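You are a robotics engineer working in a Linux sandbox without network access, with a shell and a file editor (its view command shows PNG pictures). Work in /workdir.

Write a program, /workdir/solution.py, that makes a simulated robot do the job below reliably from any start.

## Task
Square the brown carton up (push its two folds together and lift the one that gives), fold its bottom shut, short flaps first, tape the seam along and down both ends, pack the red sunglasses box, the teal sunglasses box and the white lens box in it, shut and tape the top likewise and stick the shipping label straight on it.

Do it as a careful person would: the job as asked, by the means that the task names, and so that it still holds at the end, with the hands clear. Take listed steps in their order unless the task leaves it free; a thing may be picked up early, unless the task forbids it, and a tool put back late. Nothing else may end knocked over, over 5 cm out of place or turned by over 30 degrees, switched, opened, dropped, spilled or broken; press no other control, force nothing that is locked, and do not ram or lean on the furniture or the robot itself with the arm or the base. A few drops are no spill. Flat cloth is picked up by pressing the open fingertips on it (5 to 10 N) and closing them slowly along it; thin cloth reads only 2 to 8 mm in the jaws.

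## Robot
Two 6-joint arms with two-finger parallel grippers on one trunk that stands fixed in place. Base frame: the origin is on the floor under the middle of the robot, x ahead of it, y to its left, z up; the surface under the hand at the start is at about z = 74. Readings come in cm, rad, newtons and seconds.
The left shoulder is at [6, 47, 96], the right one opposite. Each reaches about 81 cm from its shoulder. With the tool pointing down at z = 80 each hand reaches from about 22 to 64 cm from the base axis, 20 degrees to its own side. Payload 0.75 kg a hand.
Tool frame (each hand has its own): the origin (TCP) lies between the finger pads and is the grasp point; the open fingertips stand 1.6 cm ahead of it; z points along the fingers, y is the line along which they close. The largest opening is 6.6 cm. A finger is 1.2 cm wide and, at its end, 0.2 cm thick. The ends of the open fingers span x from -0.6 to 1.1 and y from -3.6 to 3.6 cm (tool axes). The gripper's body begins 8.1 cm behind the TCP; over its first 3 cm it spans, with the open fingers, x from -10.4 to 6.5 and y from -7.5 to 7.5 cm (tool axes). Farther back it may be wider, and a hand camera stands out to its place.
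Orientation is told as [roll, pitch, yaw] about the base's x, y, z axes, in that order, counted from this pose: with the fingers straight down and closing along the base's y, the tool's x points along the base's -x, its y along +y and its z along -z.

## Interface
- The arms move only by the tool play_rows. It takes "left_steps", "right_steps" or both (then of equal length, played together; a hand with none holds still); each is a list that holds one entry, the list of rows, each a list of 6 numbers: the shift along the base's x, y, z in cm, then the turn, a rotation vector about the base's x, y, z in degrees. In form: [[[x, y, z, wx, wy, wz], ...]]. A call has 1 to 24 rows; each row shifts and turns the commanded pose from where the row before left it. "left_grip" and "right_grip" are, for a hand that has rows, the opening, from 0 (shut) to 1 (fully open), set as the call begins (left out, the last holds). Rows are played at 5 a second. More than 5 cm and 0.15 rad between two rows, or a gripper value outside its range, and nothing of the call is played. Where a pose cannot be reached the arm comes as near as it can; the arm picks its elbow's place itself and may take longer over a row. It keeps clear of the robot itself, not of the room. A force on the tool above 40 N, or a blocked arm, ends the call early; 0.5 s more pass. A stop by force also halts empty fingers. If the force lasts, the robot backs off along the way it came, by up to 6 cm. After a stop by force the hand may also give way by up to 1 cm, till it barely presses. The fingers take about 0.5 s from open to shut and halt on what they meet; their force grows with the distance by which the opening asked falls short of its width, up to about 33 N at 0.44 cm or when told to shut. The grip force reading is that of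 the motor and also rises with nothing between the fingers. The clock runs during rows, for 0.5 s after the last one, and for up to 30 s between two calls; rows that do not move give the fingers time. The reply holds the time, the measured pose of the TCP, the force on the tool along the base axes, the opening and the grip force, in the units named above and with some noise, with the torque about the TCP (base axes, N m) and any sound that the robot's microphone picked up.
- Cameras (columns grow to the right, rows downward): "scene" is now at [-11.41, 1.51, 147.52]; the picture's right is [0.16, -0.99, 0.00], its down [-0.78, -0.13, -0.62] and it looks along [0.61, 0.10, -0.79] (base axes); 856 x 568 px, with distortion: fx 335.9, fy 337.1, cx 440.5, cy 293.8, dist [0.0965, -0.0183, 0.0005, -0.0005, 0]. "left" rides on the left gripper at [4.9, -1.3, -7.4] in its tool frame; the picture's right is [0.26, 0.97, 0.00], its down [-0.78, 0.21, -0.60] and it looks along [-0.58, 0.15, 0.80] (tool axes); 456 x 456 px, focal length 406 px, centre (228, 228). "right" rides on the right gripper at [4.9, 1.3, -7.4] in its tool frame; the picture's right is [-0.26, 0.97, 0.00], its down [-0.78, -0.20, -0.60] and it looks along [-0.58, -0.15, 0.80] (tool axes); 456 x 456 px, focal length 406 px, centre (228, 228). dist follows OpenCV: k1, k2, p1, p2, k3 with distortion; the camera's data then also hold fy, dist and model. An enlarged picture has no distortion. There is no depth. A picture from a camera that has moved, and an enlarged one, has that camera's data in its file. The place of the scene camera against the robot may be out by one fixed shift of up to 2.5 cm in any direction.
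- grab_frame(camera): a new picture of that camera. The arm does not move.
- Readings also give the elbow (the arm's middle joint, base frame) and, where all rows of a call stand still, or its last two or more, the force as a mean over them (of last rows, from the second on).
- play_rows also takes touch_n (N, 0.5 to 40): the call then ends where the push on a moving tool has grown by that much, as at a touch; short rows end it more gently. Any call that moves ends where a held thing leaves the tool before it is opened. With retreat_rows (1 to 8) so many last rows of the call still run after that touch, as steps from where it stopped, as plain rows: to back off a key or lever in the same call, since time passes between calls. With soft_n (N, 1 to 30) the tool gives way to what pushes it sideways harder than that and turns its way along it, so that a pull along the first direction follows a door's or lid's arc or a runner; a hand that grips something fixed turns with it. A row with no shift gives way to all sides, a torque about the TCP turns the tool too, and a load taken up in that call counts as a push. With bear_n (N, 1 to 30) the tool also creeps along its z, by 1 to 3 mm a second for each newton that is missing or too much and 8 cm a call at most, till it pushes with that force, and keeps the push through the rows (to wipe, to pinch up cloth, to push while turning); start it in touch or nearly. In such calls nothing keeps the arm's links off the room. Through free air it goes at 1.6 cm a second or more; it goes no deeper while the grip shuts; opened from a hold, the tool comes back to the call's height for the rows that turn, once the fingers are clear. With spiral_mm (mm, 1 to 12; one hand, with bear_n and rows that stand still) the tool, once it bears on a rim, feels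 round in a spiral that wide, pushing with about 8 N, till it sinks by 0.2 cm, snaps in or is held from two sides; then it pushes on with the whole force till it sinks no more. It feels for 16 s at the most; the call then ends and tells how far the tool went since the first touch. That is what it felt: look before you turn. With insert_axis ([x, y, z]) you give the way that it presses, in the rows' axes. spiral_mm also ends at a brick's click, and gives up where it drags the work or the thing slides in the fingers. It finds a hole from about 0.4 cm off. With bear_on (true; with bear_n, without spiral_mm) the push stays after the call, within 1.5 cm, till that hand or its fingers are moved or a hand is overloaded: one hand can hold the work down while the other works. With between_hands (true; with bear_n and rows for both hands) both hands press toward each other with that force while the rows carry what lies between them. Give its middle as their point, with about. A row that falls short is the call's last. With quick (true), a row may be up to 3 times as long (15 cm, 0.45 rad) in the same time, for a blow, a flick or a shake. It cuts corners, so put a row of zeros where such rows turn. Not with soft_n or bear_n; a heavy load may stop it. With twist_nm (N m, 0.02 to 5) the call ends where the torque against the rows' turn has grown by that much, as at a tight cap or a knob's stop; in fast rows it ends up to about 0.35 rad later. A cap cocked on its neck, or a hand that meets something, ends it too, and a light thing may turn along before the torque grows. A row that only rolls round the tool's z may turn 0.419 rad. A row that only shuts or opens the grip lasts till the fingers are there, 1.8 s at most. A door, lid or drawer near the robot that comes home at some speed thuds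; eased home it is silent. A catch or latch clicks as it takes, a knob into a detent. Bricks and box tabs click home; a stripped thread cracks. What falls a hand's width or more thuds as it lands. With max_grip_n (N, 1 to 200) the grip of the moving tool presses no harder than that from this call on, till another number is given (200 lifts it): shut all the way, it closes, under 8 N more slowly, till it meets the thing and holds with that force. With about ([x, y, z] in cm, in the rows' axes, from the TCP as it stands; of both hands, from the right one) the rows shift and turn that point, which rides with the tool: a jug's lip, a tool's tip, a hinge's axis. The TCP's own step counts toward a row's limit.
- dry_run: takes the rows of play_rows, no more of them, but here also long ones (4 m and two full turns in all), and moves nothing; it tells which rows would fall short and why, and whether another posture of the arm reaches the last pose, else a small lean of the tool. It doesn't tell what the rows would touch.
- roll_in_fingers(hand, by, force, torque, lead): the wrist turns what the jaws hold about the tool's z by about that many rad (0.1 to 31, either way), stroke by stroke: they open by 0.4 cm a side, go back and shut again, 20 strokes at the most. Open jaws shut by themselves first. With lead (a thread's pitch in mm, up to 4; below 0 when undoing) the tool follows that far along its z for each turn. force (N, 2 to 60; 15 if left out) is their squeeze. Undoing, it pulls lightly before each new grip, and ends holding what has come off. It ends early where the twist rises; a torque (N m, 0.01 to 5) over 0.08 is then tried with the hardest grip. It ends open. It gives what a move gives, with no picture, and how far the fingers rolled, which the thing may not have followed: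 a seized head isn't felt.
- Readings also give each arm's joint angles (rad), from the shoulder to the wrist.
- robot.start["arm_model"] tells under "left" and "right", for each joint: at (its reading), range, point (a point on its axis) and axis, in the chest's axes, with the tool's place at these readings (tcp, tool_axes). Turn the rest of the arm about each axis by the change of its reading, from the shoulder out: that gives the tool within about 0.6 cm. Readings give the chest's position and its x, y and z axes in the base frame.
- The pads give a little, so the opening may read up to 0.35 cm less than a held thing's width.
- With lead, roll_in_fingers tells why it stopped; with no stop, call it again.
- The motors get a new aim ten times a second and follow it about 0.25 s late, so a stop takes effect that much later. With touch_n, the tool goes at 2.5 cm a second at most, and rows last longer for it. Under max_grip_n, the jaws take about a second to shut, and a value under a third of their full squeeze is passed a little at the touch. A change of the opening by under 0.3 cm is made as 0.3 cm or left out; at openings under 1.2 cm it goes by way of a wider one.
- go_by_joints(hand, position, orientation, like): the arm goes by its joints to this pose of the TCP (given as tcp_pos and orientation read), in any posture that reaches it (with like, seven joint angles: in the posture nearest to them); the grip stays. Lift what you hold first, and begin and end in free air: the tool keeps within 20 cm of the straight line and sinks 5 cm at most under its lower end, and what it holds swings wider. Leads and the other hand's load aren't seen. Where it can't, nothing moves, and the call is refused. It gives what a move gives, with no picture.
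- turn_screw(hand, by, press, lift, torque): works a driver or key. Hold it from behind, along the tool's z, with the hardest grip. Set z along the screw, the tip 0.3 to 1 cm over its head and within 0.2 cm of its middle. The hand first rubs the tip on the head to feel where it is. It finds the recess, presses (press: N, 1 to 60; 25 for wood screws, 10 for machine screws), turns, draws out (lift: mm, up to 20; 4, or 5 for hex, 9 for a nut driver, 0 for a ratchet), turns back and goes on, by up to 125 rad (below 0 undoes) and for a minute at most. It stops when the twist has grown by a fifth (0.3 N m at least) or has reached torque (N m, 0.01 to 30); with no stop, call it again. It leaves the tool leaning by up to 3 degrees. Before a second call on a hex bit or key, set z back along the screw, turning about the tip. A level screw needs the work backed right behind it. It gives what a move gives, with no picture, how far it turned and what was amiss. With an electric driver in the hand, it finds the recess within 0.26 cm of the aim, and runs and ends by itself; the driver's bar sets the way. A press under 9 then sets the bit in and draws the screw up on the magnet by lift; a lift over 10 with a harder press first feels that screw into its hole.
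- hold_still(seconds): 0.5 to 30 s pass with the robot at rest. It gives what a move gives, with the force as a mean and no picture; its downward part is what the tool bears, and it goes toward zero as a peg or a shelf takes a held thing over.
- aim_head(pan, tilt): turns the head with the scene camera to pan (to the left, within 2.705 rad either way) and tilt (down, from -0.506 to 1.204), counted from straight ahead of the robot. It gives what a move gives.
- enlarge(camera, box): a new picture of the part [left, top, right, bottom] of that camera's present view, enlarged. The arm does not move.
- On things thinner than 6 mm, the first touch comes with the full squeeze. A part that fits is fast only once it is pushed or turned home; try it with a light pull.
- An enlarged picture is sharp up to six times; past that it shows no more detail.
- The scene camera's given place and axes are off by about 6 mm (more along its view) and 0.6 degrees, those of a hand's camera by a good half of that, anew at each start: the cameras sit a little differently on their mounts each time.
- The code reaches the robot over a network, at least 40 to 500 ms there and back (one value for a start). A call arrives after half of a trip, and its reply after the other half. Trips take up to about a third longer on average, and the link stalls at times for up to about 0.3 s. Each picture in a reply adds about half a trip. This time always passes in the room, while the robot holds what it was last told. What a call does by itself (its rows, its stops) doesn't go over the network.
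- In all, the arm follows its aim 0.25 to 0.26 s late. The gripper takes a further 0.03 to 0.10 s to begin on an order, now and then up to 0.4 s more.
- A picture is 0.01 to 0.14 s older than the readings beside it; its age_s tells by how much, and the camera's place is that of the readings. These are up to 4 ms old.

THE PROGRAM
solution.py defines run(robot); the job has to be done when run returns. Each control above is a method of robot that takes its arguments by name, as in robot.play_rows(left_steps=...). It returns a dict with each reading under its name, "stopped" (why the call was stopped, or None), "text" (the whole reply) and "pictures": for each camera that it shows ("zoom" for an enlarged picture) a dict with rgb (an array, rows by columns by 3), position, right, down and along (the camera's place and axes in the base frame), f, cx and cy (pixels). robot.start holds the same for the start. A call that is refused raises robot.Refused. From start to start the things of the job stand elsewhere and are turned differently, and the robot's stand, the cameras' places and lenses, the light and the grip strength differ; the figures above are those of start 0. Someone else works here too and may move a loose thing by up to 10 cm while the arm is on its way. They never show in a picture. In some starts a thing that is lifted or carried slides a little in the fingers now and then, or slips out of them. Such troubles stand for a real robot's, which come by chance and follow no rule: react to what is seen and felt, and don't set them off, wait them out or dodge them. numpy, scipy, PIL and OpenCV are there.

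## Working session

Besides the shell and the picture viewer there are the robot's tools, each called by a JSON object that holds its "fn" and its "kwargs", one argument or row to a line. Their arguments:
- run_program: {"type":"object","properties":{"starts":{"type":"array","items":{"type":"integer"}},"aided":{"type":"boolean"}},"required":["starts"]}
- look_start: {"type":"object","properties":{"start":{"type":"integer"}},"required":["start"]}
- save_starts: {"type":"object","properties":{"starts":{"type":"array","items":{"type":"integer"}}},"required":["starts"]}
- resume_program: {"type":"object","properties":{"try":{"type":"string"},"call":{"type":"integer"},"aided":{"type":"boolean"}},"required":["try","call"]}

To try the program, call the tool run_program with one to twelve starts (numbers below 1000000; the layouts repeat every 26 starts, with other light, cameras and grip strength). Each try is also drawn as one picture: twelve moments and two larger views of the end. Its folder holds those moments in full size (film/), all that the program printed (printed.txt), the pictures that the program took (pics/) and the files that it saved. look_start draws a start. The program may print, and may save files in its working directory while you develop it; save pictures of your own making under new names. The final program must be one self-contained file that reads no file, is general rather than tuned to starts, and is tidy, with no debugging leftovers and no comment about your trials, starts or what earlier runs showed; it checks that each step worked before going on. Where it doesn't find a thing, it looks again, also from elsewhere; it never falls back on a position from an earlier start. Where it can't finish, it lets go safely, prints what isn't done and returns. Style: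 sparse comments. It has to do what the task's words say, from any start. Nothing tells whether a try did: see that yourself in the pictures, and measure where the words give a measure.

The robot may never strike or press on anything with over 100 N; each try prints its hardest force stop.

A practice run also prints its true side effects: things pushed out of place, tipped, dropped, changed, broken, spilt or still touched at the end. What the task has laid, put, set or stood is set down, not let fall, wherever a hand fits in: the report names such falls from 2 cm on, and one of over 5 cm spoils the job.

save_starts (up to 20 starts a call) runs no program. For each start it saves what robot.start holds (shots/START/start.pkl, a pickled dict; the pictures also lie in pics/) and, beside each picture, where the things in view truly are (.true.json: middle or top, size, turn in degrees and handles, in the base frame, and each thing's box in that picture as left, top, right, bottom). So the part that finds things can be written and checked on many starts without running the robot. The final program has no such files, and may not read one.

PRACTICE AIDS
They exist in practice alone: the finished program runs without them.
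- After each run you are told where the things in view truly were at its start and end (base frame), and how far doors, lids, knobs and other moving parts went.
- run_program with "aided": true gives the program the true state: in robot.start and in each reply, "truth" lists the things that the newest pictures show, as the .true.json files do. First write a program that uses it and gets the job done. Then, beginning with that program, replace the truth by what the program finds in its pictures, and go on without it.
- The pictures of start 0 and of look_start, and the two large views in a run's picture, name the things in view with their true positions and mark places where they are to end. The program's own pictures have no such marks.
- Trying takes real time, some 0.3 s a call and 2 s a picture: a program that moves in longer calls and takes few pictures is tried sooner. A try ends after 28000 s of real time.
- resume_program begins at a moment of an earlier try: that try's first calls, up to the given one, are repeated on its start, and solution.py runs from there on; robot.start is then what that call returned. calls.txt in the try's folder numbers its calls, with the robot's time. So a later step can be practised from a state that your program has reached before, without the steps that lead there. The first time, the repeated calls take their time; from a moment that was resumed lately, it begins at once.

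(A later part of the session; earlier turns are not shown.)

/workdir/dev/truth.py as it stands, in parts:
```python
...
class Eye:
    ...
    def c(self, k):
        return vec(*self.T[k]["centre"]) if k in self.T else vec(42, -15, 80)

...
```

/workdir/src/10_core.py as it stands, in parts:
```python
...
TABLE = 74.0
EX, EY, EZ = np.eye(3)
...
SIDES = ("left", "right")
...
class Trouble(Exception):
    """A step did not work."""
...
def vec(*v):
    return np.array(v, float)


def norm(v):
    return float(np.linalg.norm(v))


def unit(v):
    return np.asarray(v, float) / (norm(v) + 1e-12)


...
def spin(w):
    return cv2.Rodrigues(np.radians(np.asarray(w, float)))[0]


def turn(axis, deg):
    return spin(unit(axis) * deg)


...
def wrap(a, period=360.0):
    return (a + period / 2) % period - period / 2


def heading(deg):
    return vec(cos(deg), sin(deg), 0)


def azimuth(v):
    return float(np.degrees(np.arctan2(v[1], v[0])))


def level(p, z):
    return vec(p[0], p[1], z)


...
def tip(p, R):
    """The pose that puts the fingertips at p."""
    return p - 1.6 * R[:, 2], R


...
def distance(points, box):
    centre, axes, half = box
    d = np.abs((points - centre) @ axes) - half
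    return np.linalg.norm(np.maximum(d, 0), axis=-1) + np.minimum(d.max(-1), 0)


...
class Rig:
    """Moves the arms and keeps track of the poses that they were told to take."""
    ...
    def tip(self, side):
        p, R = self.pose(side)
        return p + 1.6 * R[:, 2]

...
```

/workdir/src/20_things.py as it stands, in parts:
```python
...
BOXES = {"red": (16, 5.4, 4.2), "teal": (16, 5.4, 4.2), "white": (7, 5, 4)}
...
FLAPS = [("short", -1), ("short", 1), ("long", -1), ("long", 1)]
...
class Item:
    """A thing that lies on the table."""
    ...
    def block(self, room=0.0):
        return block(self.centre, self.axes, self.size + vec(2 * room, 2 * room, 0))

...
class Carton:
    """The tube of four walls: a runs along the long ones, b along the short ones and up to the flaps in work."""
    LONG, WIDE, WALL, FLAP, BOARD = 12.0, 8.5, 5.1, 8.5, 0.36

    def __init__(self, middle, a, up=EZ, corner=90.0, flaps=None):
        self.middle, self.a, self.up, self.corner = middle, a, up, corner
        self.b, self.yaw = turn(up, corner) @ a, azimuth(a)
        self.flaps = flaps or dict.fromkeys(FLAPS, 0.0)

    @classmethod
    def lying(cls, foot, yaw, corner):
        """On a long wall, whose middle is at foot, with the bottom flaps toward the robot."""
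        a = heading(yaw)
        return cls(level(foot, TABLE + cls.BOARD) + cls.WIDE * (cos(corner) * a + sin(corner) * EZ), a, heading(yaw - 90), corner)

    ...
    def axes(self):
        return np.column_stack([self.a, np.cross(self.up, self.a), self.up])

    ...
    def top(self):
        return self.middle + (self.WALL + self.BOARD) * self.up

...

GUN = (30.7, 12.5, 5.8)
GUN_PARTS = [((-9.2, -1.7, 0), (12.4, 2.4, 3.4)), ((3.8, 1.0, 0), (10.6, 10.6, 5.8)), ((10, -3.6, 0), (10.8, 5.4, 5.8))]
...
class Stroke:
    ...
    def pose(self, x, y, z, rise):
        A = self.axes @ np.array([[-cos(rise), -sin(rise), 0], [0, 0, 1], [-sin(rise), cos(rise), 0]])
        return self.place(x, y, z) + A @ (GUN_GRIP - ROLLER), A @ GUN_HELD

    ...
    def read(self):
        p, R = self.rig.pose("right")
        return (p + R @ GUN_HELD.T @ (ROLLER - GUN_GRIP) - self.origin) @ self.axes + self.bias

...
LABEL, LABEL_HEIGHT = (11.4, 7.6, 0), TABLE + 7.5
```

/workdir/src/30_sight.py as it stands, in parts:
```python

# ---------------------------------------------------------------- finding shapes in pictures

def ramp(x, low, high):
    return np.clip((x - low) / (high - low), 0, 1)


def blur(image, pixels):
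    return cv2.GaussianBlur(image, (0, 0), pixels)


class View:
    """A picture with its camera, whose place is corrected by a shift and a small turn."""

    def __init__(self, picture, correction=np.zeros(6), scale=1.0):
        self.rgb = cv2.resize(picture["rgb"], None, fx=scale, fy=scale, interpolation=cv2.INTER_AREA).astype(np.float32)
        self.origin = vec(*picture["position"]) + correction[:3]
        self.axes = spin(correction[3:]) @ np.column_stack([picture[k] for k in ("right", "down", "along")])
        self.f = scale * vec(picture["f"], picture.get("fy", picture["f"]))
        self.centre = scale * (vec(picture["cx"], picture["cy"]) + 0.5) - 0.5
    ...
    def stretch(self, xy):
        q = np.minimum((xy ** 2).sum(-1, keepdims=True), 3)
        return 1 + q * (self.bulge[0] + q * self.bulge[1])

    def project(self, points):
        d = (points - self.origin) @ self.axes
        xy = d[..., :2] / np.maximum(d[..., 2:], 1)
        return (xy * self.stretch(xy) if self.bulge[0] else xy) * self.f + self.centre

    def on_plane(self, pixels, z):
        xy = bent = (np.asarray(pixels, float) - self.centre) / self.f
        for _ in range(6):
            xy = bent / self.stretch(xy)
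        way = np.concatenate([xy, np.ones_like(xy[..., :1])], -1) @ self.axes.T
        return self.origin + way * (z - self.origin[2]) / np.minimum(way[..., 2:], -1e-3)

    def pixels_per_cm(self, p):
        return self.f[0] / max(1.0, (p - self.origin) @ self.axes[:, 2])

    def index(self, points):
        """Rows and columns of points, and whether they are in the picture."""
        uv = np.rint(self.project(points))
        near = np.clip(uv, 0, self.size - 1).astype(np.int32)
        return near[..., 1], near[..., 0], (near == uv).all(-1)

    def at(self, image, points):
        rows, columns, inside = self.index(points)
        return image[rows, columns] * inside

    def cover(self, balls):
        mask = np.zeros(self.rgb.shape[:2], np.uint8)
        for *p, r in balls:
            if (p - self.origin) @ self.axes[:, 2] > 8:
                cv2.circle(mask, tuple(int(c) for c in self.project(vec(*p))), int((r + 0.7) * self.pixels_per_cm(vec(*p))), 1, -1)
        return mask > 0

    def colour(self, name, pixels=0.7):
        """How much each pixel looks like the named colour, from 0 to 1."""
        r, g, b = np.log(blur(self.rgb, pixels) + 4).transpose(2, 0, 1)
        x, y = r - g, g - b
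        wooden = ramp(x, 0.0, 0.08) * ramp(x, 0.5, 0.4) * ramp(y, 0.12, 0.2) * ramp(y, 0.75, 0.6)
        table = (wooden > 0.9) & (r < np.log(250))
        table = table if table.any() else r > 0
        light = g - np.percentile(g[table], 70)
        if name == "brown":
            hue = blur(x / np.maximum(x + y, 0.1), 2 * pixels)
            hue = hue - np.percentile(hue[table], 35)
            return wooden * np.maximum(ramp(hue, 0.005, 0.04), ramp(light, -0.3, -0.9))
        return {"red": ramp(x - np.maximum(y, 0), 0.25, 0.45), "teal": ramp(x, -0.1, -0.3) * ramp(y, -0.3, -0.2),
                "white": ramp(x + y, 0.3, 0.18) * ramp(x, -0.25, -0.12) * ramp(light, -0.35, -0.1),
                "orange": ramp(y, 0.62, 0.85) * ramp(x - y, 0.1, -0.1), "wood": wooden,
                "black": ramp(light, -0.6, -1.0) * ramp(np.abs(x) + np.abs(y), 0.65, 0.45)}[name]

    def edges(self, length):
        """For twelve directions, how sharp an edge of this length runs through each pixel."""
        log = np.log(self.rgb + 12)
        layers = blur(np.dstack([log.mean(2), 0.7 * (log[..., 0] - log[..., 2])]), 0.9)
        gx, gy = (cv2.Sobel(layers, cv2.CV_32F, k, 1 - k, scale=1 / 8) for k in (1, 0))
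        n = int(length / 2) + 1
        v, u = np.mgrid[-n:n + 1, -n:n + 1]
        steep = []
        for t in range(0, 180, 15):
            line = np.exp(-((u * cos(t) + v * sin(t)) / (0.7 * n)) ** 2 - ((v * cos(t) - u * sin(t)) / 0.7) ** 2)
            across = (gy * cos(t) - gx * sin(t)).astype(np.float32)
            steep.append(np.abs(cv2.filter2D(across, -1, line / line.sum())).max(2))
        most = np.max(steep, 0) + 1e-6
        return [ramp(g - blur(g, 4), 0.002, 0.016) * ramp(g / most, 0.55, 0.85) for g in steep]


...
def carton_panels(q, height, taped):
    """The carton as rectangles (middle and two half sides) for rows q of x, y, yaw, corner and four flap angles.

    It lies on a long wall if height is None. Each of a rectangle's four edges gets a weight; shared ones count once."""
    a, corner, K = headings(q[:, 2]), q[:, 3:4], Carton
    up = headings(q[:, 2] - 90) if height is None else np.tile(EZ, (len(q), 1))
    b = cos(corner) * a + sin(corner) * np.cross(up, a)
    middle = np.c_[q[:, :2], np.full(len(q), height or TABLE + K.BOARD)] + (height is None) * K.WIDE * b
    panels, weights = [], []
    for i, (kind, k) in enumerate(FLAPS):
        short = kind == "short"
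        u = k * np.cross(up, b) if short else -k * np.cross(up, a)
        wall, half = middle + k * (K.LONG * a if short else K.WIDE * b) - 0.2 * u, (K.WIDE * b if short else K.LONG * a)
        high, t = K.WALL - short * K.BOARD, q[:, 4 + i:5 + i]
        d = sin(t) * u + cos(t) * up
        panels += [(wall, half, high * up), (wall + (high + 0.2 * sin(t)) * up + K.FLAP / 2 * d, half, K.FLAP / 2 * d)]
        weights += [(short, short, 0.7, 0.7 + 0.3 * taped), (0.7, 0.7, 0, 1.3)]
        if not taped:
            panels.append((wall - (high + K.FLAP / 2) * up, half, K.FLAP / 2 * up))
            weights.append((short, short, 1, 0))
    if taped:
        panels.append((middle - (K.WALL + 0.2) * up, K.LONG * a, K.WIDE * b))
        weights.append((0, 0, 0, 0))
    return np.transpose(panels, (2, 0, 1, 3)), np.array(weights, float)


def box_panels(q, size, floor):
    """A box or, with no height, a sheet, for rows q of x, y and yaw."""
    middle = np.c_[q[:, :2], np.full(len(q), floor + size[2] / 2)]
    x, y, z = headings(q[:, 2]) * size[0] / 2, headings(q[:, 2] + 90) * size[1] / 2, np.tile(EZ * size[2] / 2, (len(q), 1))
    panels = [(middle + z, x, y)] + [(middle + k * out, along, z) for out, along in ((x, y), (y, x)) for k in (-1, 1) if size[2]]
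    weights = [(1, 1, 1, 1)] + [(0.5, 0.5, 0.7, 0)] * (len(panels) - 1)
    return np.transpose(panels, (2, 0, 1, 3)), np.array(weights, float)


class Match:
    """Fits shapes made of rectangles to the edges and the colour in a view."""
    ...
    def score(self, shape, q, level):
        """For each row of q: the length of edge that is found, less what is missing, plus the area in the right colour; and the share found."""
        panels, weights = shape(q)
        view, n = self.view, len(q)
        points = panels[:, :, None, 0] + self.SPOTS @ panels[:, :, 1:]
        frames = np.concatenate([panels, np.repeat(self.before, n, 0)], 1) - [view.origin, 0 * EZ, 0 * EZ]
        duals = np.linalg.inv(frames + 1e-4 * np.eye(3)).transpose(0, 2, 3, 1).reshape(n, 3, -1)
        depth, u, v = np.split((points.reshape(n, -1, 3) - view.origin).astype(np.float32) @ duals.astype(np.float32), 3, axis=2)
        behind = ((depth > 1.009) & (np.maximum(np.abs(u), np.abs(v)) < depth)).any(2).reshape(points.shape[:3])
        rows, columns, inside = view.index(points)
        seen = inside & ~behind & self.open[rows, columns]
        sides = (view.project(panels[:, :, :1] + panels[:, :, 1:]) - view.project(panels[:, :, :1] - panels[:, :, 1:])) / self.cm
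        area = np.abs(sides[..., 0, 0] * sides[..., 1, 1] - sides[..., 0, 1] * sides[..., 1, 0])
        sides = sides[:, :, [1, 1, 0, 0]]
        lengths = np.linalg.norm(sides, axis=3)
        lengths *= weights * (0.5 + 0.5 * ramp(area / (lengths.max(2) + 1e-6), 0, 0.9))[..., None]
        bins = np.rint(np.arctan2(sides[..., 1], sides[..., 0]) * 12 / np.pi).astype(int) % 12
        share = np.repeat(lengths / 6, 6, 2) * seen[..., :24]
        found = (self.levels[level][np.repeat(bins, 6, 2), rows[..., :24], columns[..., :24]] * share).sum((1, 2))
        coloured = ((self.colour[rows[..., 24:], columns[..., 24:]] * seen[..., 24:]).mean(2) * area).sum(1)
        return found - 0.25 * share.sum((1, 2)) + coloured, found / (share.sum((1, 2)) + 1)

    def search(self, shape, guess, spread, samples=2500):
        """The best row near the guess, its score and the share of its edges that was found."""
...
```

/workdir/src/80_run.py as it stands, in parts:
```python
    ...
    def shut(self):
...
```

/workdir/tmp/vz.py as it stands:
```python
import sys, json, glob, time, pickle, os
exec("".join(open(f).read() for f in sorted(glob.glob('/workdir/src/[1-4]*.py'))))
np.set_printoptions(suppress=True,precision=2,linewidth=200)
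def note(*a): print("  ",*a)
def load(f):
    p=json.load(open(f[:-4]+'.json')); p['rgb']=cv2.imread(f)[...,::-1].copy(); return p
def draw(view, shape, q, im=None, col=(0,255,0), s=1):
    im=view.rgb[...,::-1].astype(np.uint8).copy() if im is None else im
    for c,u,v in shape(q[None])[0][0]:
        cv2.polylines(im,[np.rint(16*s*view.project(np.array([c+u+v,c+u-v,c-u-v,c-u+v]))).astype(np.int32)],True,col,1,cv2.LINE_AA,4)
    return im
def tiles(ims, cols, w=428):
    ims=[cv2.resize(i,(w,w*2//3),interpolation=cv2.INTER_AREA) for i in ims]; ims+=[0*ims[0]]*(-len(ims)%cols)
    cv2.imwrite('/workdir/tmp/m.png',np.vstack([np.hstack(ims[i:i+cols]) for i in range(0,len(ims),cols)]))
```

View /workdir/tmp/m.png

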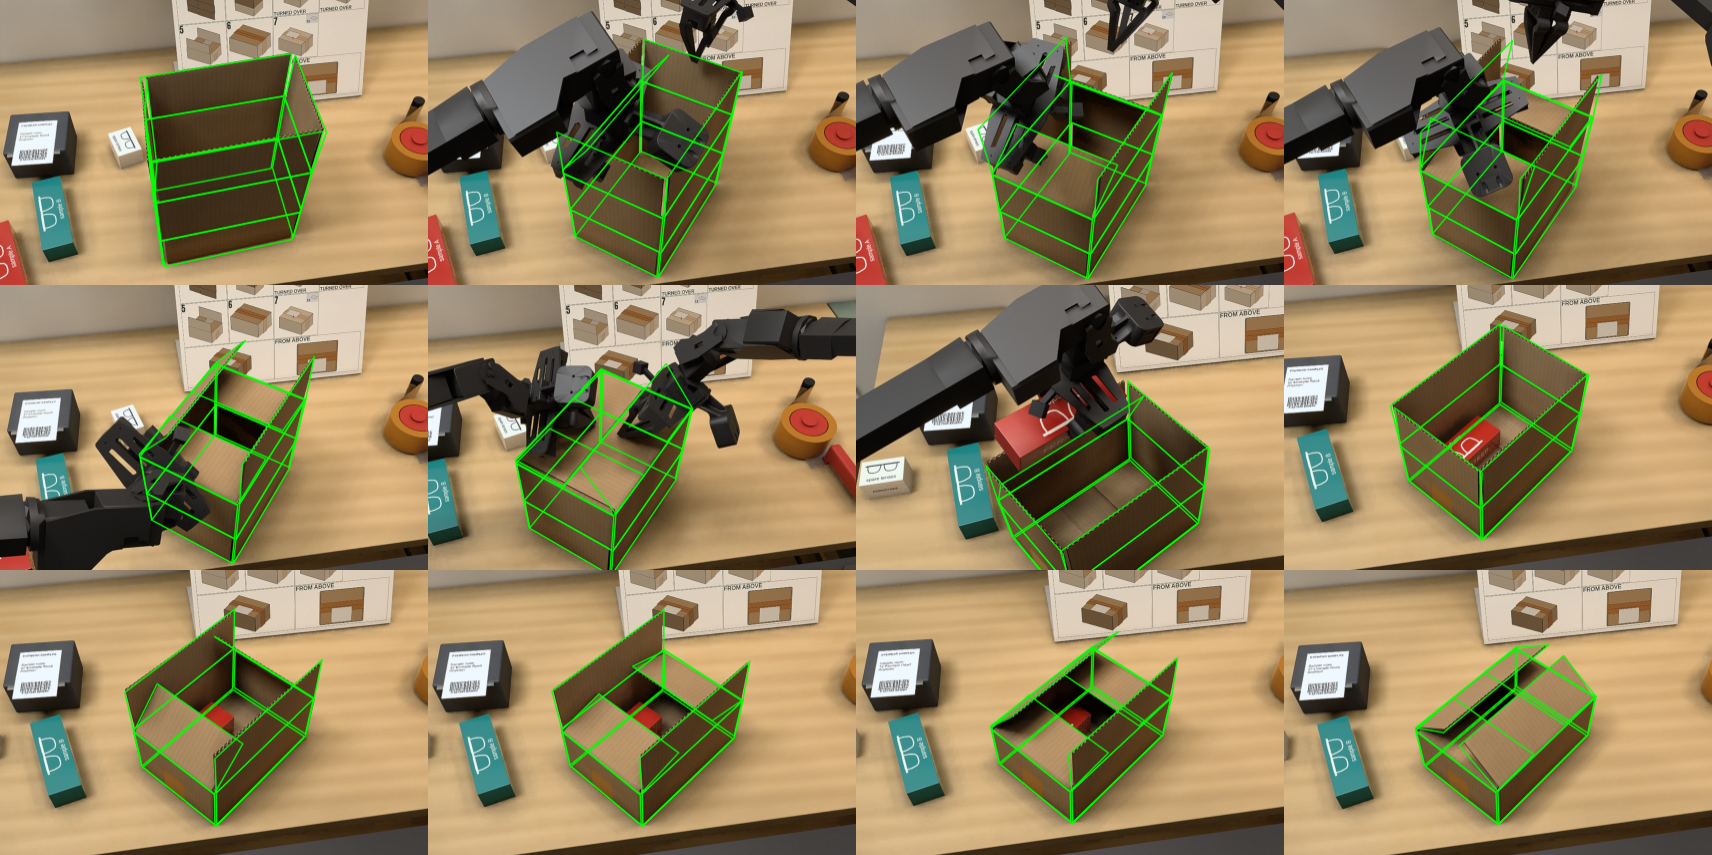

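```bash
cd /workdir
cat > src/40_eye.py <<'E'


def blobs(mask, least):
    """The pixels (column, row) of each patch, the largest first."""
    count, labels, stats, _ = cv2.connectedComponentsWithStats(mask.astype(np.uint8))
    order = sorted(range(1, count), key=lambda i: -stats[i, 4])
    return [np.argwhere(labels == i)[:, ::-1] for i in order[:6] if stats[i, 4] >= least]


def opened(mask, pixels):
    return cv2.morphologyEx(mask.astype(np.uint8), cv2.MORPH_OPEN, np.ones((int(pixels) | 1,) * 2, np.uint8)) > 0


def filled(pixels):
    """The middle of a patch's hull."""
    m = cv2.moments(cv2.convexHull(pixels.astype(np.int32)))
    return vec(m["m10"], m["m01"]) / max(m["m00"], 1)


class Eye:
    def __init__(self, rig):
        self.rig, self.correction, self.frame = rig, np.zeros(6), None

    # ------------------------------------------------------------ pictures

    def scene(self):
        self.frame = self.rig.robot.grab_frame(camera="scene")["pictures"]["scene"]
        return View(self.frame, self.correction)

    def zoom(self, p, radius, scale=0.5):
        whole = View(self.frame, self.correction)
        half = np.minimum(radius * whole.pixels_per_cm(p) * vec(1.4, 1), whole.size / 2)
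        middle = np.clip(whole.project(p), half, whole.size - half)
        box = [int(c) for c in np.r_[middle - half, middle + half]]
        return View(self.rig.robot.enlarge(camera="scene", box=box)["pictures"]["zoom"], self.correction, scale)

    def hand(self, side, scale=0.7):
        return View(self.rig.robot.grab_frame(camera=side)["pictures"][side], scale=scale)

    def arms(self, view):
        balls = np.vstack([self.rig.balls(side, tips=True) for side in SIDES])
        near = ndimage.binary_dilation(view.cover(balls + [0, 0, 0, 1.5]) & (view.colour("black") > 0.5), iterations=3)
        return view.cover(balls - [0, 0, 0, 1]) | near

    def ground(self, view, z):
        """Where each pixel's ray meets this height."""
        return view.on_plane(np.mgrid[:view.rgb.shape[0], :view.rgb.shape[1]].transpose(1, 2, 0)[..., ::-1], z)

    # ------------------------------------------------------------ the scene camera's place

    def fingertips(self, side):
        """The shut fingertips as read and as seen, with the view; None if they don't stand out."""
        p, z = self.rig.tip(side), self.rig.pose(side)[1][:, 2]
        view = self.zoom(p - z, 7)
        cm, way = view.pixels_per_cm(p), unit(view.project(p) - view.project(p - z))
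        dark = view.colour("black") > 0.5
        for patch in blobs(opened(dark, 1), 4 * cm * cm):
            patch = patch[np.linalg.norm(patch - view.project(p - z), axis=1) < 5.5 * cm]
            if len(patch) > cm * cm:
                along, across = patch @ way, patch @ (way[1], -way[0])
                end = patch[along > along.max() - 0.15 * cm].mean(0) + 0.08 * cm * way
                if np.ptp(across[along > along.max() - 1.2 * cm]) < 1.6 * cm and norm(end - view.project(p)) < 4 * cm:
                    return p, end, view
        return None

    def calibrate(self, sightings):
        old = self.correction

        def misses(c):
            found = [c / [1.5, 1.5, 1.5, 0.5, 0.5, 0.5]]
            for p, pixel, view in sightings:
                q = (p - view.origin - c[:3] + old[:3]) @ spin(c[3:] - old[3:]) + view.origin
                found.append((view.project(q) - pixel) / view.pixels_per_cm(p) / 0.25)
            return np.concatenate(found)

        self.correction = least_squares(misses, old, loss="soft_l1", f_scale=1.5).x
        note("calibrated", self.correction, 0.25 * misses(self.correction)[6:])

    # ------------------------------------------------------------ the table and what lies on it

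    def table(self):
        """The table's near edge, or where the stand begins to hide it, and its left edge."""
        view = self.scene()
        xs, ys = np.arange(18, 66, 0.25), np.arange(-50, 58, 0.25)
        rows, columns, _ = view.index(np.stack(np.meshgrid(xs, ys, [TABLE], indexing="ij"), -1)[:, :, 0])
        log = np.log(blur(view.rgb, 0.7)[rows, columns] + 4)
        light = np.median(log[:60, ys < 22, 1], axis=1)
        rise = light[4:] - light[:-4]
        near = xs[2 + np.flatnonzero(rise > min(0.25, 0.5 * rise.max())).max()]
        yellow = (log[..., 1] - log[..., 2] + 0.3 * log[..., 1])[xs > near + 2]
        step = np.median(np.clip(yellow[:, :-4] - yellow[:, 4:], -0.1, 0.1), axis=0) * (ys[2:-2] > 22)
        self.near, self.edge = near, ys[2 + int(np.argmax(ndimage.gaussian_filter1d(step, 2)))]
        return self.near, self.edge

    def patches(self, view, colour, z, least, avoid=()):
        """Patches of a colour over the table, as points at this height."""
        ground = self.ground(view, z)
        mask = (view.colour(colour) > 0.5) & (ground[..., 0] > self.near - 6) & (ground[..., 0] < self.near + 52) & (np.abs(ground[..., 1] - self.edge + 58) < 63)
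        for box in avoid:
            mask &= distance(ground, box) > 0
        cm = view.pixels_per_cm(vec(45, 0, z))
        return [ground[p[:, 1], p[:, 0]] for p in blobs(opened(mask, 3), least * cm * cm)]

    def sheet(self, guess, z, spread):
        view = self.zoom(level(guess, z), 9 + spread[0])
        match = Match(view, level(guess, z), "white", 0.25, self.arms(view))
        q, score, share = match.search(lambda q: box_panels(q, LABEL, z), guess, spread, 1200)
        label = Item(q, q[2], LABEL)
        label.centre[2] = z
        note("sheet", q, score, share)
        return label if share > 0.45 and score > 15 else None

    def label_on_feeder(self):
        view = self.scene()
        black = view.colour("black")
        for patch in self.patches(view, "white", LABEL_HEIGHT, 25):
            p = patch.mean(0)
            beside = [view.at(black, p + (x, k * 5.2, 0)) for x in (0, 1.5, 3, 4.5) for k in (-1, 1)]
            label = self.sheet((p[0], p[1], 0), LABEL_HEIGHT, (1.5, 1.5, 25)) if np.mean(beside) > 0.3 and np.ptp(patch[:, 1]) < 16 else None
            if label:
                return label
        return None

    def label_on(self, K):
        view = self.scene()
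        for patch in self.patches(view, "white", K.top[2], 20):
            if distance(patch.mean(0), block(K.top, K.axes, (26, 19, 2))) < 0:
                return self.sheet((*patch.mean(0)[:2], K.yaw), K.top[2], (1.5, 1.5, 25))
        return None

    def hub(self, view):
        """The red hub of the tape roll of the lying gun."""
        cm, found = view.pixels_per_cm(vec(48, -50, 80)), []
        red = blobs(opened(view.colour("red") > 0.5, 3), 8 * cm * cm)
        for ring in blobs(view.colour("orange") > 0.5, 8 * cm * cm):
            hull = cv2.convexHull(ring.astype(np.int32))
            found += [view.on_plane(filled(p), TABLE + GUN[2]) for p in red if cv2.pointPolygonTest(hull, tuple(filled(p)), False) > 0]
        return found[0] if found else None

    def gun(self):
        hub = self.hub(self.scene())
        if hub is None:
            return None
        view = self.zoom(hub - 5 * EX, 15)
        hub = self.hub(view) if self.hub(view) is not None else hub
        for patch in self.patches(view, "red", TABLE + 3, 12):
            handle = patch.mean(0)
            if 9 < norm(level(hub - handle, 0)) < 17:
                match = Match(view, handle, "red", 0.4, self.arms(view))
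                q = match.search(lambda q: box_panels(q, GUN_HANDLE, TABLE + 1.3), (*handle[:2], azimuth(hub - handle)), (1, 1, 12), 600)[0]
                yaw = azimuth(hub - level(q, 0)) - azimuth(vec(*GUN_PARTS[1][0]) - GUN_PARTS[0][0])
                note("gun", q, hub, yaw)
                if abs(wrap(q[2] - yaw)) < 12:
                    return Item(hub - turn(EZ, yaw) @ GUN_PARTS[1][0], yaw, GUN)
        return None

    def fit_box(self, view, name, guess, spread, sizes, hidden, before=()):
        match, fits = Match(view, level(guess, TABLE + 3), name, 0.4, hidden, before), []
        for size in sizes:
            q, score, share = match.search(lambda q: box_panels(q, size, TABLE), guess, spread, 700)
            fits.append((score * (1.06 if size == BOXES[name] else 1), share, Item(q, q[2], size)))
        note("box", name, [(round(f[0]), round(f[1], 2)) for f in fits])
        return max(fits, key=lambda f: f[0])

    def box(self, name, avoid, K):
        """A box on the table, on whichever face it lies."""
        view, (x, y, z) = self.scene(), BOXES[name]
        before = self.shape(K)(self.row(K)[None])[0] if K.corner > 14 else ()
        sizes = [(x, y, z), (x, z, y)] + [(y, z, x)] * (x < 10)
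        for patch in self.patches(view, name, TABLE + 3, 0.1 * x * y, avoid)[:3]:
            p, spread = patch.mean(0), np.cov(patch[:, :2].T)
            if norm(np.ptp(patch, axis=0)) < x + 10:
                close = self.zoom(p, x / 2 + 5)
                guess = (p[0], p[1], azimuth(np.linalg.eigh(spread)[1][:, 1]))
                score, share, item = self.fit_box(close, name, guess, (x / 8, x / 8, 20 if x > 10 else 50), sizes, self.arms(close), before)
                if share > 0.45 and score > x:
                    return item
        return None

    def box_below(self, name, item, side):
        """A box as the camera of the hand above it sees it."""
        view = self.hand(side)
        fingers = ndimage.binary_dilation(view.colour("black") > 0.5, iterations=3)
        score, share, seen = self.fit_box(view, name, (*item.centre[:2], item.yaw), (0.8, 0.8, 4), [tuple(item.size)], fingers)
        return seen if share > 0.4 and score > 4 else None

    # ------------------------------------------------------------ the carton

    @staticmethod
    def shape(K):
        return lambda q: carton_panels(q, None if K.lies else K.middle[2], K.based)

    @staticmethod
    def row(K):
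        return vec(*(K.foot if K.lies else K.middle)[:2], K.yaw, K.corner, *K.flaps.values())

    def fit_carton(self, match, K, far=1.0):
        flat, free = K.lies and not K.based, not K.based and min(K.flaps.values()) < 60
        spread = (4 * far, 4 * far, 12 * far, 9 * far * free) + (12 * (not flat),) * 4
        q, score, share = match.search(self.shape(K), self.row(K), spread, int(2500 * far))
        if K.lies:
            seen = Carton.lying(q, wrap(q[2]), max(q[3], 2), K.based)
        else:
            seen = Carton(level(q, K.middle[2]), heading(q[2]), EZ, q[3], dict(zip(FLAPS, q[4:])), K.based)
        return score, share, seen

    def carton(self, K, others=()):
        """The carton near where it is expected; else anywhere, and also as it may be after a mishap."""
        view = self.zoom(K.middle, 27)
        score, share, seen = self.fit_carton(Match(view, K.middle, "brown", 0.08, self.arms(view)), K)
        note("carton", round(score), round(share, 2))
        if share < 0.66 or norm(seen.middle - K.middle) > 8:
            view = self.zoom(vec(42, -10, TABLE + 6), 38, 0.7)
            match = Match(view, K.middle, "brown", 0.08, self.arms(view))
            fits = [self.fit_carton(match, other, 2.5) for other in (seen, *others)]
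            note("wide", [(round(f[0]), round(f[1], 2)) for f in fits])
            score, share, seen = max(fits, key=lambda f: f[0])
        if share < 0.45:
            raise Trouble("the carton isn't to be seen")
        return seen

    def moved(self, K):
        view = self.zoom(K.middle, 27)
        match = Match(view, K.middle, "brown", 0.08, self.arms(view))
        q, score, _ = match.search(self.shape(K), self.row(K), (4, 4, 10, 0, 0, 0, 0, 0), 1500)
        here = match.search(self.shape(K), self.row(K), (0.2, 0.2, 0.5, 0, 0, 0, 0, 0), 30)[1]
        note("moved?", (q - self.row(K))[:3], round(score), round(here))
        return norm((q - self.row(K))[:3] / (1, 1, 4)) > 1.3 and score > here + 10

    def tape_on(self, view, points, across):
        """Whether each of the points has tape on it."""
        orange = view.colour("orange")
        return np.mean([view.at(orange, np.array(points) + d * across) for d in np.linspace(-1.2, 1.2, 5)], axis=0) > 0.4
E
python3 - <<'E'
s=open('/workdir/src/20_things.py').read()
s=s.replace('''corner=90.0, flaps=None):
        self.middle, self.a, self.up, self.corner = middle, a, up, corner
''','''corner=90.0, flaps=None, based=False):
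        self.middle, self.a, self.up, self.corner, self.based, self.lies = middle, a, up, corner, based, up[2] < 0.5
''').replace('''def lying(cls, foot, yaw, corner):
        """On a long wall, whose middle is at foot, with the bottom flaps toward the robot."""''','''def lying(cls, foot, yaw, corner, based=False):
        """On a long wall, whose middle is at foot, with open flaps toward the robot."""''').replace('heading(yaw - 90), corner)','heading(yaw - 90), corner, None, based)')
s=s.replace('''up to the flaps in work."""''','''up to the flaps in work.

    It is based when the other end is taped shut."""''')
s=s.replace('GUN = (30.7, 12.5, 5.8)','GUN, GUN_HANDLE = (30.7, 12.5, 5.8), (12.2, 2.3, 3.2)')
open('/workdir/src/20_things.py','w').write(s)
E
cat > tmp/v2.py <<'E'
exec(open('/workdir/tmp/vz.py').read())
EDGES = {0: (24, 51), 1: (22.5, 38), 2: (23, 34), 3: (19, 36.5), 4: (18, 28), 5: (29, 45), 6: (18, 43), 7: (24.5, 44), 8: (21, 28), 9: (18, 39), 10: (25, 34.5), 11: (25, 36), 12: (21, 29)}
class R:
    def __init__(s,k): s.start=pickle.load(open(f'/workdir/shots/{k}/start.pkl','rb'))
    def grab_frame(s,camera): return s.start
    def enlarge(s,camera,box):
        p=s.start['pictures']['scene']; v=View(p); l,t,r,b=box; k=856/(r-l); W,H=856,int((b-t)*k)
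        xy=(np.array([[l,t]])-v.centre)/v.f; bent=xy.copy()
        for _ in range(6): xy=bent/v.stretch(xy)
        f=p['f']*k; c=-xy[0]*f; g=(np.mgrid[:H,:W].transpose(1,2,0)[...,::-1]-c)/f; uv=(g*v.stretch(g)*v.f+v.centre).astype(np.float32)
        return {'pictures':{'zoom':dict({n:p[n] for n in('position','right','down','along')},f=f,cx=c[0],cy=c[1],rgb=cv2.remap(p['rgb'],uv,None,cv2.INTER_CUBIC))}}
def note(*a): pass
for k in range(13):
    e=Eye(Rig(R(k))); T=json.load(open(f'shots/{k}/pics/000_scene.true.json')); T={t['name']:t for t in (T if isinstance(T,list) else T['things'])}
    out=[np.array(e.table())-EDGES[k]]
    def err(i,n,dy=0):
        if i is None or n not in T: return (n[:4],i is not None,n in T)
        return np.r_[(i.centre-T[n]['centre'])[:2],wrap(i.yaw-T[n]['yaw']-dy,180)].round(1)
    K=e.carton(Carton.lying(vec(42,-12,0),-90,2)); t=T['brown carton']; out.append(np.r_[(K.foot-t['centre'])[:2],K.yaw-t['yaw'],K.corner].round(1))
    g=e.gun(); l=e.label_on_feeder(); out+=[err(g,'red tape gun'),err(l,'shipping label',90)]
    av=([g.block(1)] if g else [])+([block(l.centre,l.axes,(22,16,20))] if l else [])
    for n,m in (('red','red sunglasses box'),('teal','teal sunglasses box'),('white','white lens box')):
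        i=e.box(n,av,K); out.append(err(i,m)); 
        if i and tuple(i.size)!=BOXES[n]: out.append('SIDE')
    print(k,*out)
E
python3 tmp/v2.py
```

```text
0 [1.5 0.5] [0.3 1.  0.  2. ] ('red ', True, False) ('ship', False, True) [-0.2  0.8  0.2] [-0.2  0.9  0.9] ('whit', False, True)
1 [0.75 0.5 ] [-1.5 -1.6 -0.1  2. ] ('red ', True, False) [  6.7 -51.1   3. ] [-1.8 -1.4 -0.8] [-1.8 -1.5  1. ] ('whit', False, True)Traceback (most recent call last):
  File "/workdir/tmp/v2.py", line 19, in <module>
    K=e.carton(Carton.lying(vec(42,-12,0),-90,2)); t=T['brown carton']; out.append(np.r_[(K.foot-t['centre'])[:2],K.yaw-t['yaw'],K.corner].round(1))
                                                     ~^^^^^^^^^^^^^^^^
KeyError: 'brown carton'
```

```bash
cd /workdir && sed -i "s/t=T\['brown carton'\]; out.append/t=T.get('brown carton',{'centre':0,'yaw':0}); out.append/" tmp/v2.py && cat > tmp/v3.py <<'E'
exec(open('/workdir/tmp/vz.py').read())
ims=[]
for k in (0,1,3,5,8,9):
    v=View(load(f'shots/{k}/pics/000_scene.png')); w=v.colour('white'); im=v.rgb[...,::-1].astype(np.uint8).copy()
    c=v.project(vec(50,12,76)).astype(int); sl=np.s_[c[1]-80:c[1]+80,c[0]-120:c[0]+120]
    ims+=[im[sl],np.dstack([w,v.colour('black'),v.colour('brown')]).__mul__(255).astype(np.uint8)[sl]]
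tiles(ims,4,390)
E
python3 tmp/v3.py
```

```text
(no output)
```

View /workdir/tmp/m.png

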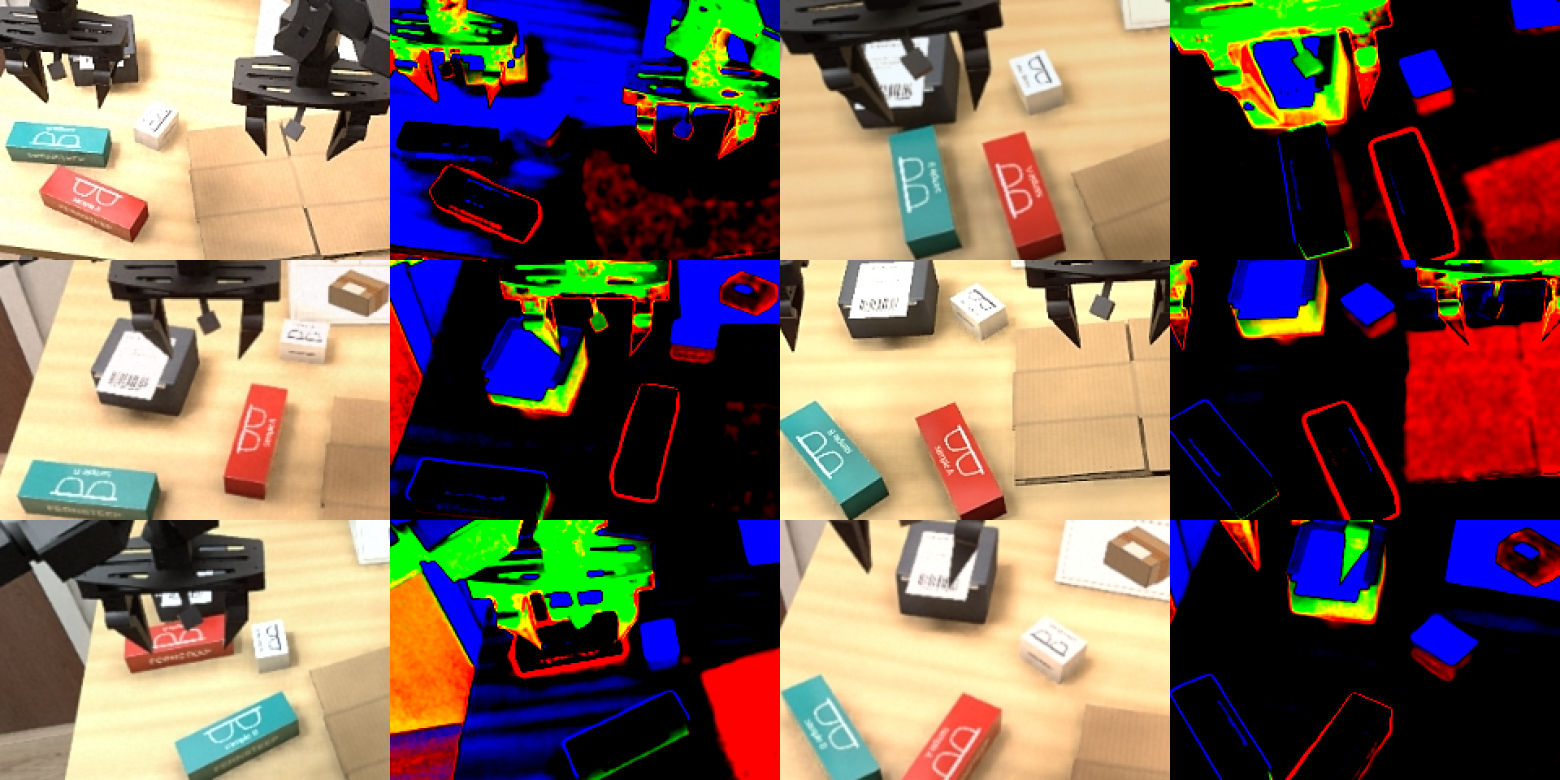

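```bash
cd /workdir && python3 - <<'E'
s=open('src/30_sight.py').read()
a=s.index('    def colour(self'); b=s.index('    def edges(self')
s=s[:a]+'''    def colour(self, name):
        """How much each pixel looks like the named colour, from 0 to 1. The table's wood sets the scale."""
        r, g, b = np.log(blur(self.rgb, 0.7) + 4).transpose(2, 0, 1)
        x, y = r - g, g - b
        wooden = ramp(x, -0.05, 0.03) * ramp(x, 0.55, 0.45) * ramp(y, 0.12, 0.2) * ramp(y, 0.75, 0.6)
        light = g - percentile(g, wooden > 0.9, 80)
        table = (wooden > 0.9) & (r < np.log(252)) & (light > -0.4)
        if name == "brown":
            hue = blur(x / np.maximum(x + y, 0.1), 1.5)
            return wooden * np.maximum(ramp(hue - percentile(hue, table, 25), 0.005, 0.04), ramp(light, -0.3, -0.9))
        if name == "white":
            return ramp(x + y - percentile(x + y, table, 60), -0.33, -0.42) * ramp(x, -0.25, -0.12) * ramp(light, -0.3, -0.05)
        return {"red": ramp(x - np.maximum(y, 0), 0.25, 0.45), "teal": ramp(x, -0.1, -0.3) * ramp(y, -0.3, -0.2),
                "orange": ramp(y, 0.62, 0.85) * ramp(x - y, 0.1, -0.1),
                "black": ramp(light, -0.5, -0.9) * ramp(np.abs(x) + np.abs(y), 0.75, 0.55)}[name]

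'''+s[b:]
s=s.replace('''class View:''','''def percentile(values, mask, share):
    return np.percentile(values[mask] if mask.any() else values, share)


class View:''')
s=s.replace("weights += [(short, short, 0.7, 0.7 + 0.3 * taped), (0.7, 0.7, 0, 1.3)]","weights += [(short, short, 0.7, 0.7, 1), (0.7, 0.7, 0, 1.3, 1)]")
s=s.replace("weights.append((short, short, 1, 0))","weights.append((short, short, 1, 0, 1))").replace("weights.append((0, 0, 0, 0))","weights.append((0, 0, 0, 0, 1))")
s=s.replace("def box_panels(q, size, floor):","def box_panels(q, size, floor, sides=1):").replace("[(1, 1, 1, 1)] + [(0.5, 0.5, 0.7, 0)]","[(1, 1, 1, 1, 1)] + [(0.5, 0.5, 0.7, 0, sides)]")
s=s.replace("Each of a rectangle's four edges gets a weight; shared ones count once.","A rectangle's four edges and its colour get weights; shared edges count once.")
s=s.replace("lengths *= weights *","lengths *= weights[:, :4] *").replace(".mean(2) * area).sum(1)",".mean(2) * area) @ weights[:, 4]")
s=s.replace("taped","based")
open('src/30_sight.py','w').write(s)

s=open('src/40_eye.py').read()
a=s.index('    def patches(self'); b=s.index('    def hub(self')
s=s[:a]+'''    def spots(self, view, likeness, z, size, avoid=()):
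        """The places over the table, at this height, where a patch of about this size stands out most."""
        xs, ys = np.arange(self.near - 8, self.near + 50, 0.5), np.arange(self.edge - 124, self.edge + 4, 0.5)
        places = np.stack(np.meshgrid(xs, ys, [z], indexing="ij"), -1)[:, :, 0]
        seen = view.at(likeness, places).astype(np.float32)
        for box in avoid:
            seen *= distance(places, box) > 0
        peaks = blur(seen, 0.7 * size) - 0.7 * blur(seen, 2.2 * size)
        tops = np.argwhere((peaks == ndimage.maximum_filter(peaks, int(2 * size))) & (peaks > max(0.08, 0.4 * peaks.max())))
        return [places[i, j] for i, j in sorted(tops, key=lambda t: -peaks[tuple(t)])[:5]]

    def sheet(self, p, yaw):
        view = self.zoom(p, 11)
        match = Match(view, p, "white", 0.25, self.arms(view))
        q, score, share = match.search(lambda q: box_panels(q, LABEL, p[2]), (p[0], p[1], yaw), (1.5, 1.5, 25), 1200)
        label = Item(q, q[2], LABEL)
        label.centre[2] = p[2]
        note("sheet", q, score, share)
        return label if share > 0.55 and score > 20 else None

    def label_on_feeder(self):
        view = self.scene()
        black = view.colour("black")

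        def framed(p):
            return min(max(view.at(black, p + (2, k * y, 0)) for y in (4, 4.7, 5.4, 6.1)) for k in (-1, 1))

        spots = [p for p in self.spots(view, view.colour("white"), LABEL_HEIGHT, 8) if framed(p) > 0.5]
        return next(filter(None, (self.sheet(p, 0) for p in sorted(spots, key=lambda p: -p[1]))), None)

    def label_on(self, K):
        view = self.scene()
        spots = [p for p in self.spots(view, view.colour("white"), K.top[2], 8) if distance(p, block(K.top, K.axes, (26, 19, 2))) < 0]
        return self.sheet(spots[0], K.yaw) if spots else None

'''+s[b:]
s=s.replace('''        for patch in self.patches(view, "red", TABLE + 3, 12):
            handle = patch.mean(0)
''','''        for patch in blobs(view.colour("red") > 0.5, 12 * view.pixels_per_cm(hub) ** 2):
            handle = view.on_plane(patch.mean(0), TABLE + 3)
''')
a=s.index('    def fit_box(self'); b=s.index('    # ------------------------------------------------------------ the carton')
s=s[:a]+'''    @staticmethod
    def fit_box(match, name, guess, spread, size):
        q, score, share = match.search(lambda q: box_panels(q, size, TABLE, name != "white"), guess, spread, 600)
        return score * (1.06 if tuple(size) == BOXES[name] else 1), share, Item(q, q[2], size)

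    def boxes(self, names, avoid, K):
        """The boxes on the table, on whichever face they lie."""
        view, found = self.scene(), {}
        before = self.shape(K)(self.row(K)[None])[0] if K.corner > 14 else ()
        match = Match(view, vec(45, 10, TABLE), "red", 0.4, self.arms(view), before)
        for name in names:
            x, y, z = BOXES[name]
            likeness = view.colour(name)
            match.colour = 0.4 * (2 * likeness - 1)
            fits = [self.fit_box(match, name, (p[0], p[1], 0), (x / 10, x / 10, 60), BOXES[name]) for p in self.spots(view, likeness, TABLE + 3.5, (x + y) / 2.5, avoid)]
            for _, _, item in sorted(fits, key=lambda f: -f[0])[:2]:
                close = self.zoom(item.centre, x / 2 + 5)
                fine = Match(close, item.centre, name, 0.4, self.arms(close), before)
                fits = [self.fit_box(fine, name, (*item.centre[:2], item.yaw), (0.6, 0.6, 8), size) for size in [(x, y, z), (x, z, y)] + [(y, z, x), (z, y, x)] * (x < 10)]
                score, share, item = max(fits, key=lambda f: f[0])
                note("box", name, [(round(f[0]), round(f[1], 2)) for f in fits])
                if share > 0.5 and score > 1.5 * x:
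                    found[name] = item
                    break
        return found

    def box_below(self, name, item, side):
        """A box as the camera of the hand above it sees it."""
        view = self.hand(side)
        match = Match(view, item.centre, name, 0.4, ndimage.binary_dilation(view.colour("black") > 0.5, iterations=3))
        score, share, seen = self.fit_box(match, name, (*item.centre[:2], item.yaw), (0.7, 0.7, 4), item.size)
        note("below", round(score), round(share, 2), item.axes.T @ (seen.centre - item.centre), round(seen.yaw - item.yaw, 1))
        return seen if share > 0.4 and score > 4 else None

'''+s[b:]
a=s.index('    def ground(self'); b=s.index('    # ------------------------------------------------------------ the scene camera')
s=s[:a]+s[b:]
open('src/40_eye.py','w').write(s)
s=open('tmp/v2.py').read()
s=s.replace("    for n,m in","    B=e.boxes(BOXES,av,K)\n    for n,m in").replace("i=e.box(n,av,K)","i=B.get(n)").replace("def note(*a): pass","N=[]\ndef note(*a): N.append(a)").replace("    print(k,*out)","    print(k,*out)\n    if k in map(int,sys.argv[1:]): print(N)\n    N.clear()")
open('tmp/v2.py','w').write(s)
E
time python3 tmp/v2.py 0 3
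```

```text
0 [1.5 0.5] [-0.   0.9  0.6  2. ] ('red ', True, False) ('ship', False, True) [-0.1  0.8  0.3] [-0.4  1.   0.6] ('whit', False, True)
[('carton', 100, np.float64(0.53)), ('wide', [(125, np.float64(0.54))]), ('gun', array([ 37.29, -37.51,   2.11]), array([ 49.2 , -34.34,  79.8 ]), 3.198876264826046), ('sheet', array([75.4 , 53.85, 14.21]), np.float64(11.557859305557054), np.float64(0.4247835045758449)), ('box', 'red', [(55, np.float64(0.85)), (39, np.float64(0.44))]), ('box', 'teal', [(61, np.float64(0.88)), (45, np.float64(0.67))]), ('box', 'white', [(14, np.float64(0.3)), (8, np.float64(0.22)), (3, np.float64(0.15)), (3, np.float64(0.19))]), ('box', 'white', [(-10, np.float64(0.31)), (-7, np.float64(0.31)), (-11, np.float64(0.13)), (-7, np.float64(0.26))])]
1 [0.75 0.5 ] [-1.6 -1.1  0.3  2. ] ('red ', True, False) ('ship', False, True) [-1.8 -1.4 -0.3] [-1.8 -1.6  0.9] [-2.2 -1.6 -1. ]
2 [0.75 0.5 ] [  49.4  -18.7 -100.9    2. ] [-3.1  1.5  1.9] ('ship', False, True) [-2.1 -0.2 -0.2] [-1.9 -0.5 -0.1] [-2.2 -0.   1.9]
3 [3.25 0.25] [ 0.2  2.3 -0.2  2. ] ('red ', True, False) ('ship', False, True) [0.1 1.5 0.3] [ 0.3  1.5 -1.3] ('whit', False, True)
[('carton', 242, np.float64(0.49)), ('wide', [(273, np.float64(0.48))]), ('gun', array([ 38.27, -53.1 , -11.1 ]), array([ 50.18, -52.66,  79.8 ]), -9.611932377217279), ('box', 'red', [(61, np.float64(0.78)), (45, np.float64(0.54))]), ('box', 'teal', [(66, np.float64(0.92)), (45, np.float64(0.59))]), ('box', 'white', [(14, np.float64(0.33)), (13, np.float64(0.38)), (7, np.float64(0.28)), (1, np.float64(0.17))]), ('box', 'white', [(10, np.float64(0.23)), (12, np.float64(0.31)), (6, np.float64(0.23)), (6, np.float64(0.25))])]
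4 [4.25 0.25] [ 41.  -25.5 -91.6   2. ] [-0.4 -3.1  0.1] ('ship', False, True) [ 0.4 -2.  -1.5] [ 0.6 -2.   0.2] ('whit', False, True)
5 [1.25 1.  ] [0.2 1.3 0.4 2. ] ('red ', True, False) ('ship', False, True) [-0.4  0.9 -0. ] [-0.4  0.9 -0.5] [-0.5  1.1  0.6]Traceback (most recent call last):
  File "/workdir/tmp/v2.py", line 20, in <module>
    K=e.carton(Carton.lying(vec(42,-12,0),-90,2)); t=T.get('brown carton',{'centre':0,'yaw':0}); out.append(np.r_[(K.foot-t['centre'])[:2],K.yaw-t['yaw'],K.corner].round(1))
  File "<string>", line 1018, in carton
Trouble: the carton isn't to be seen

real	0m37.803s
user	0m36.487s
sys	0m1.013s
```

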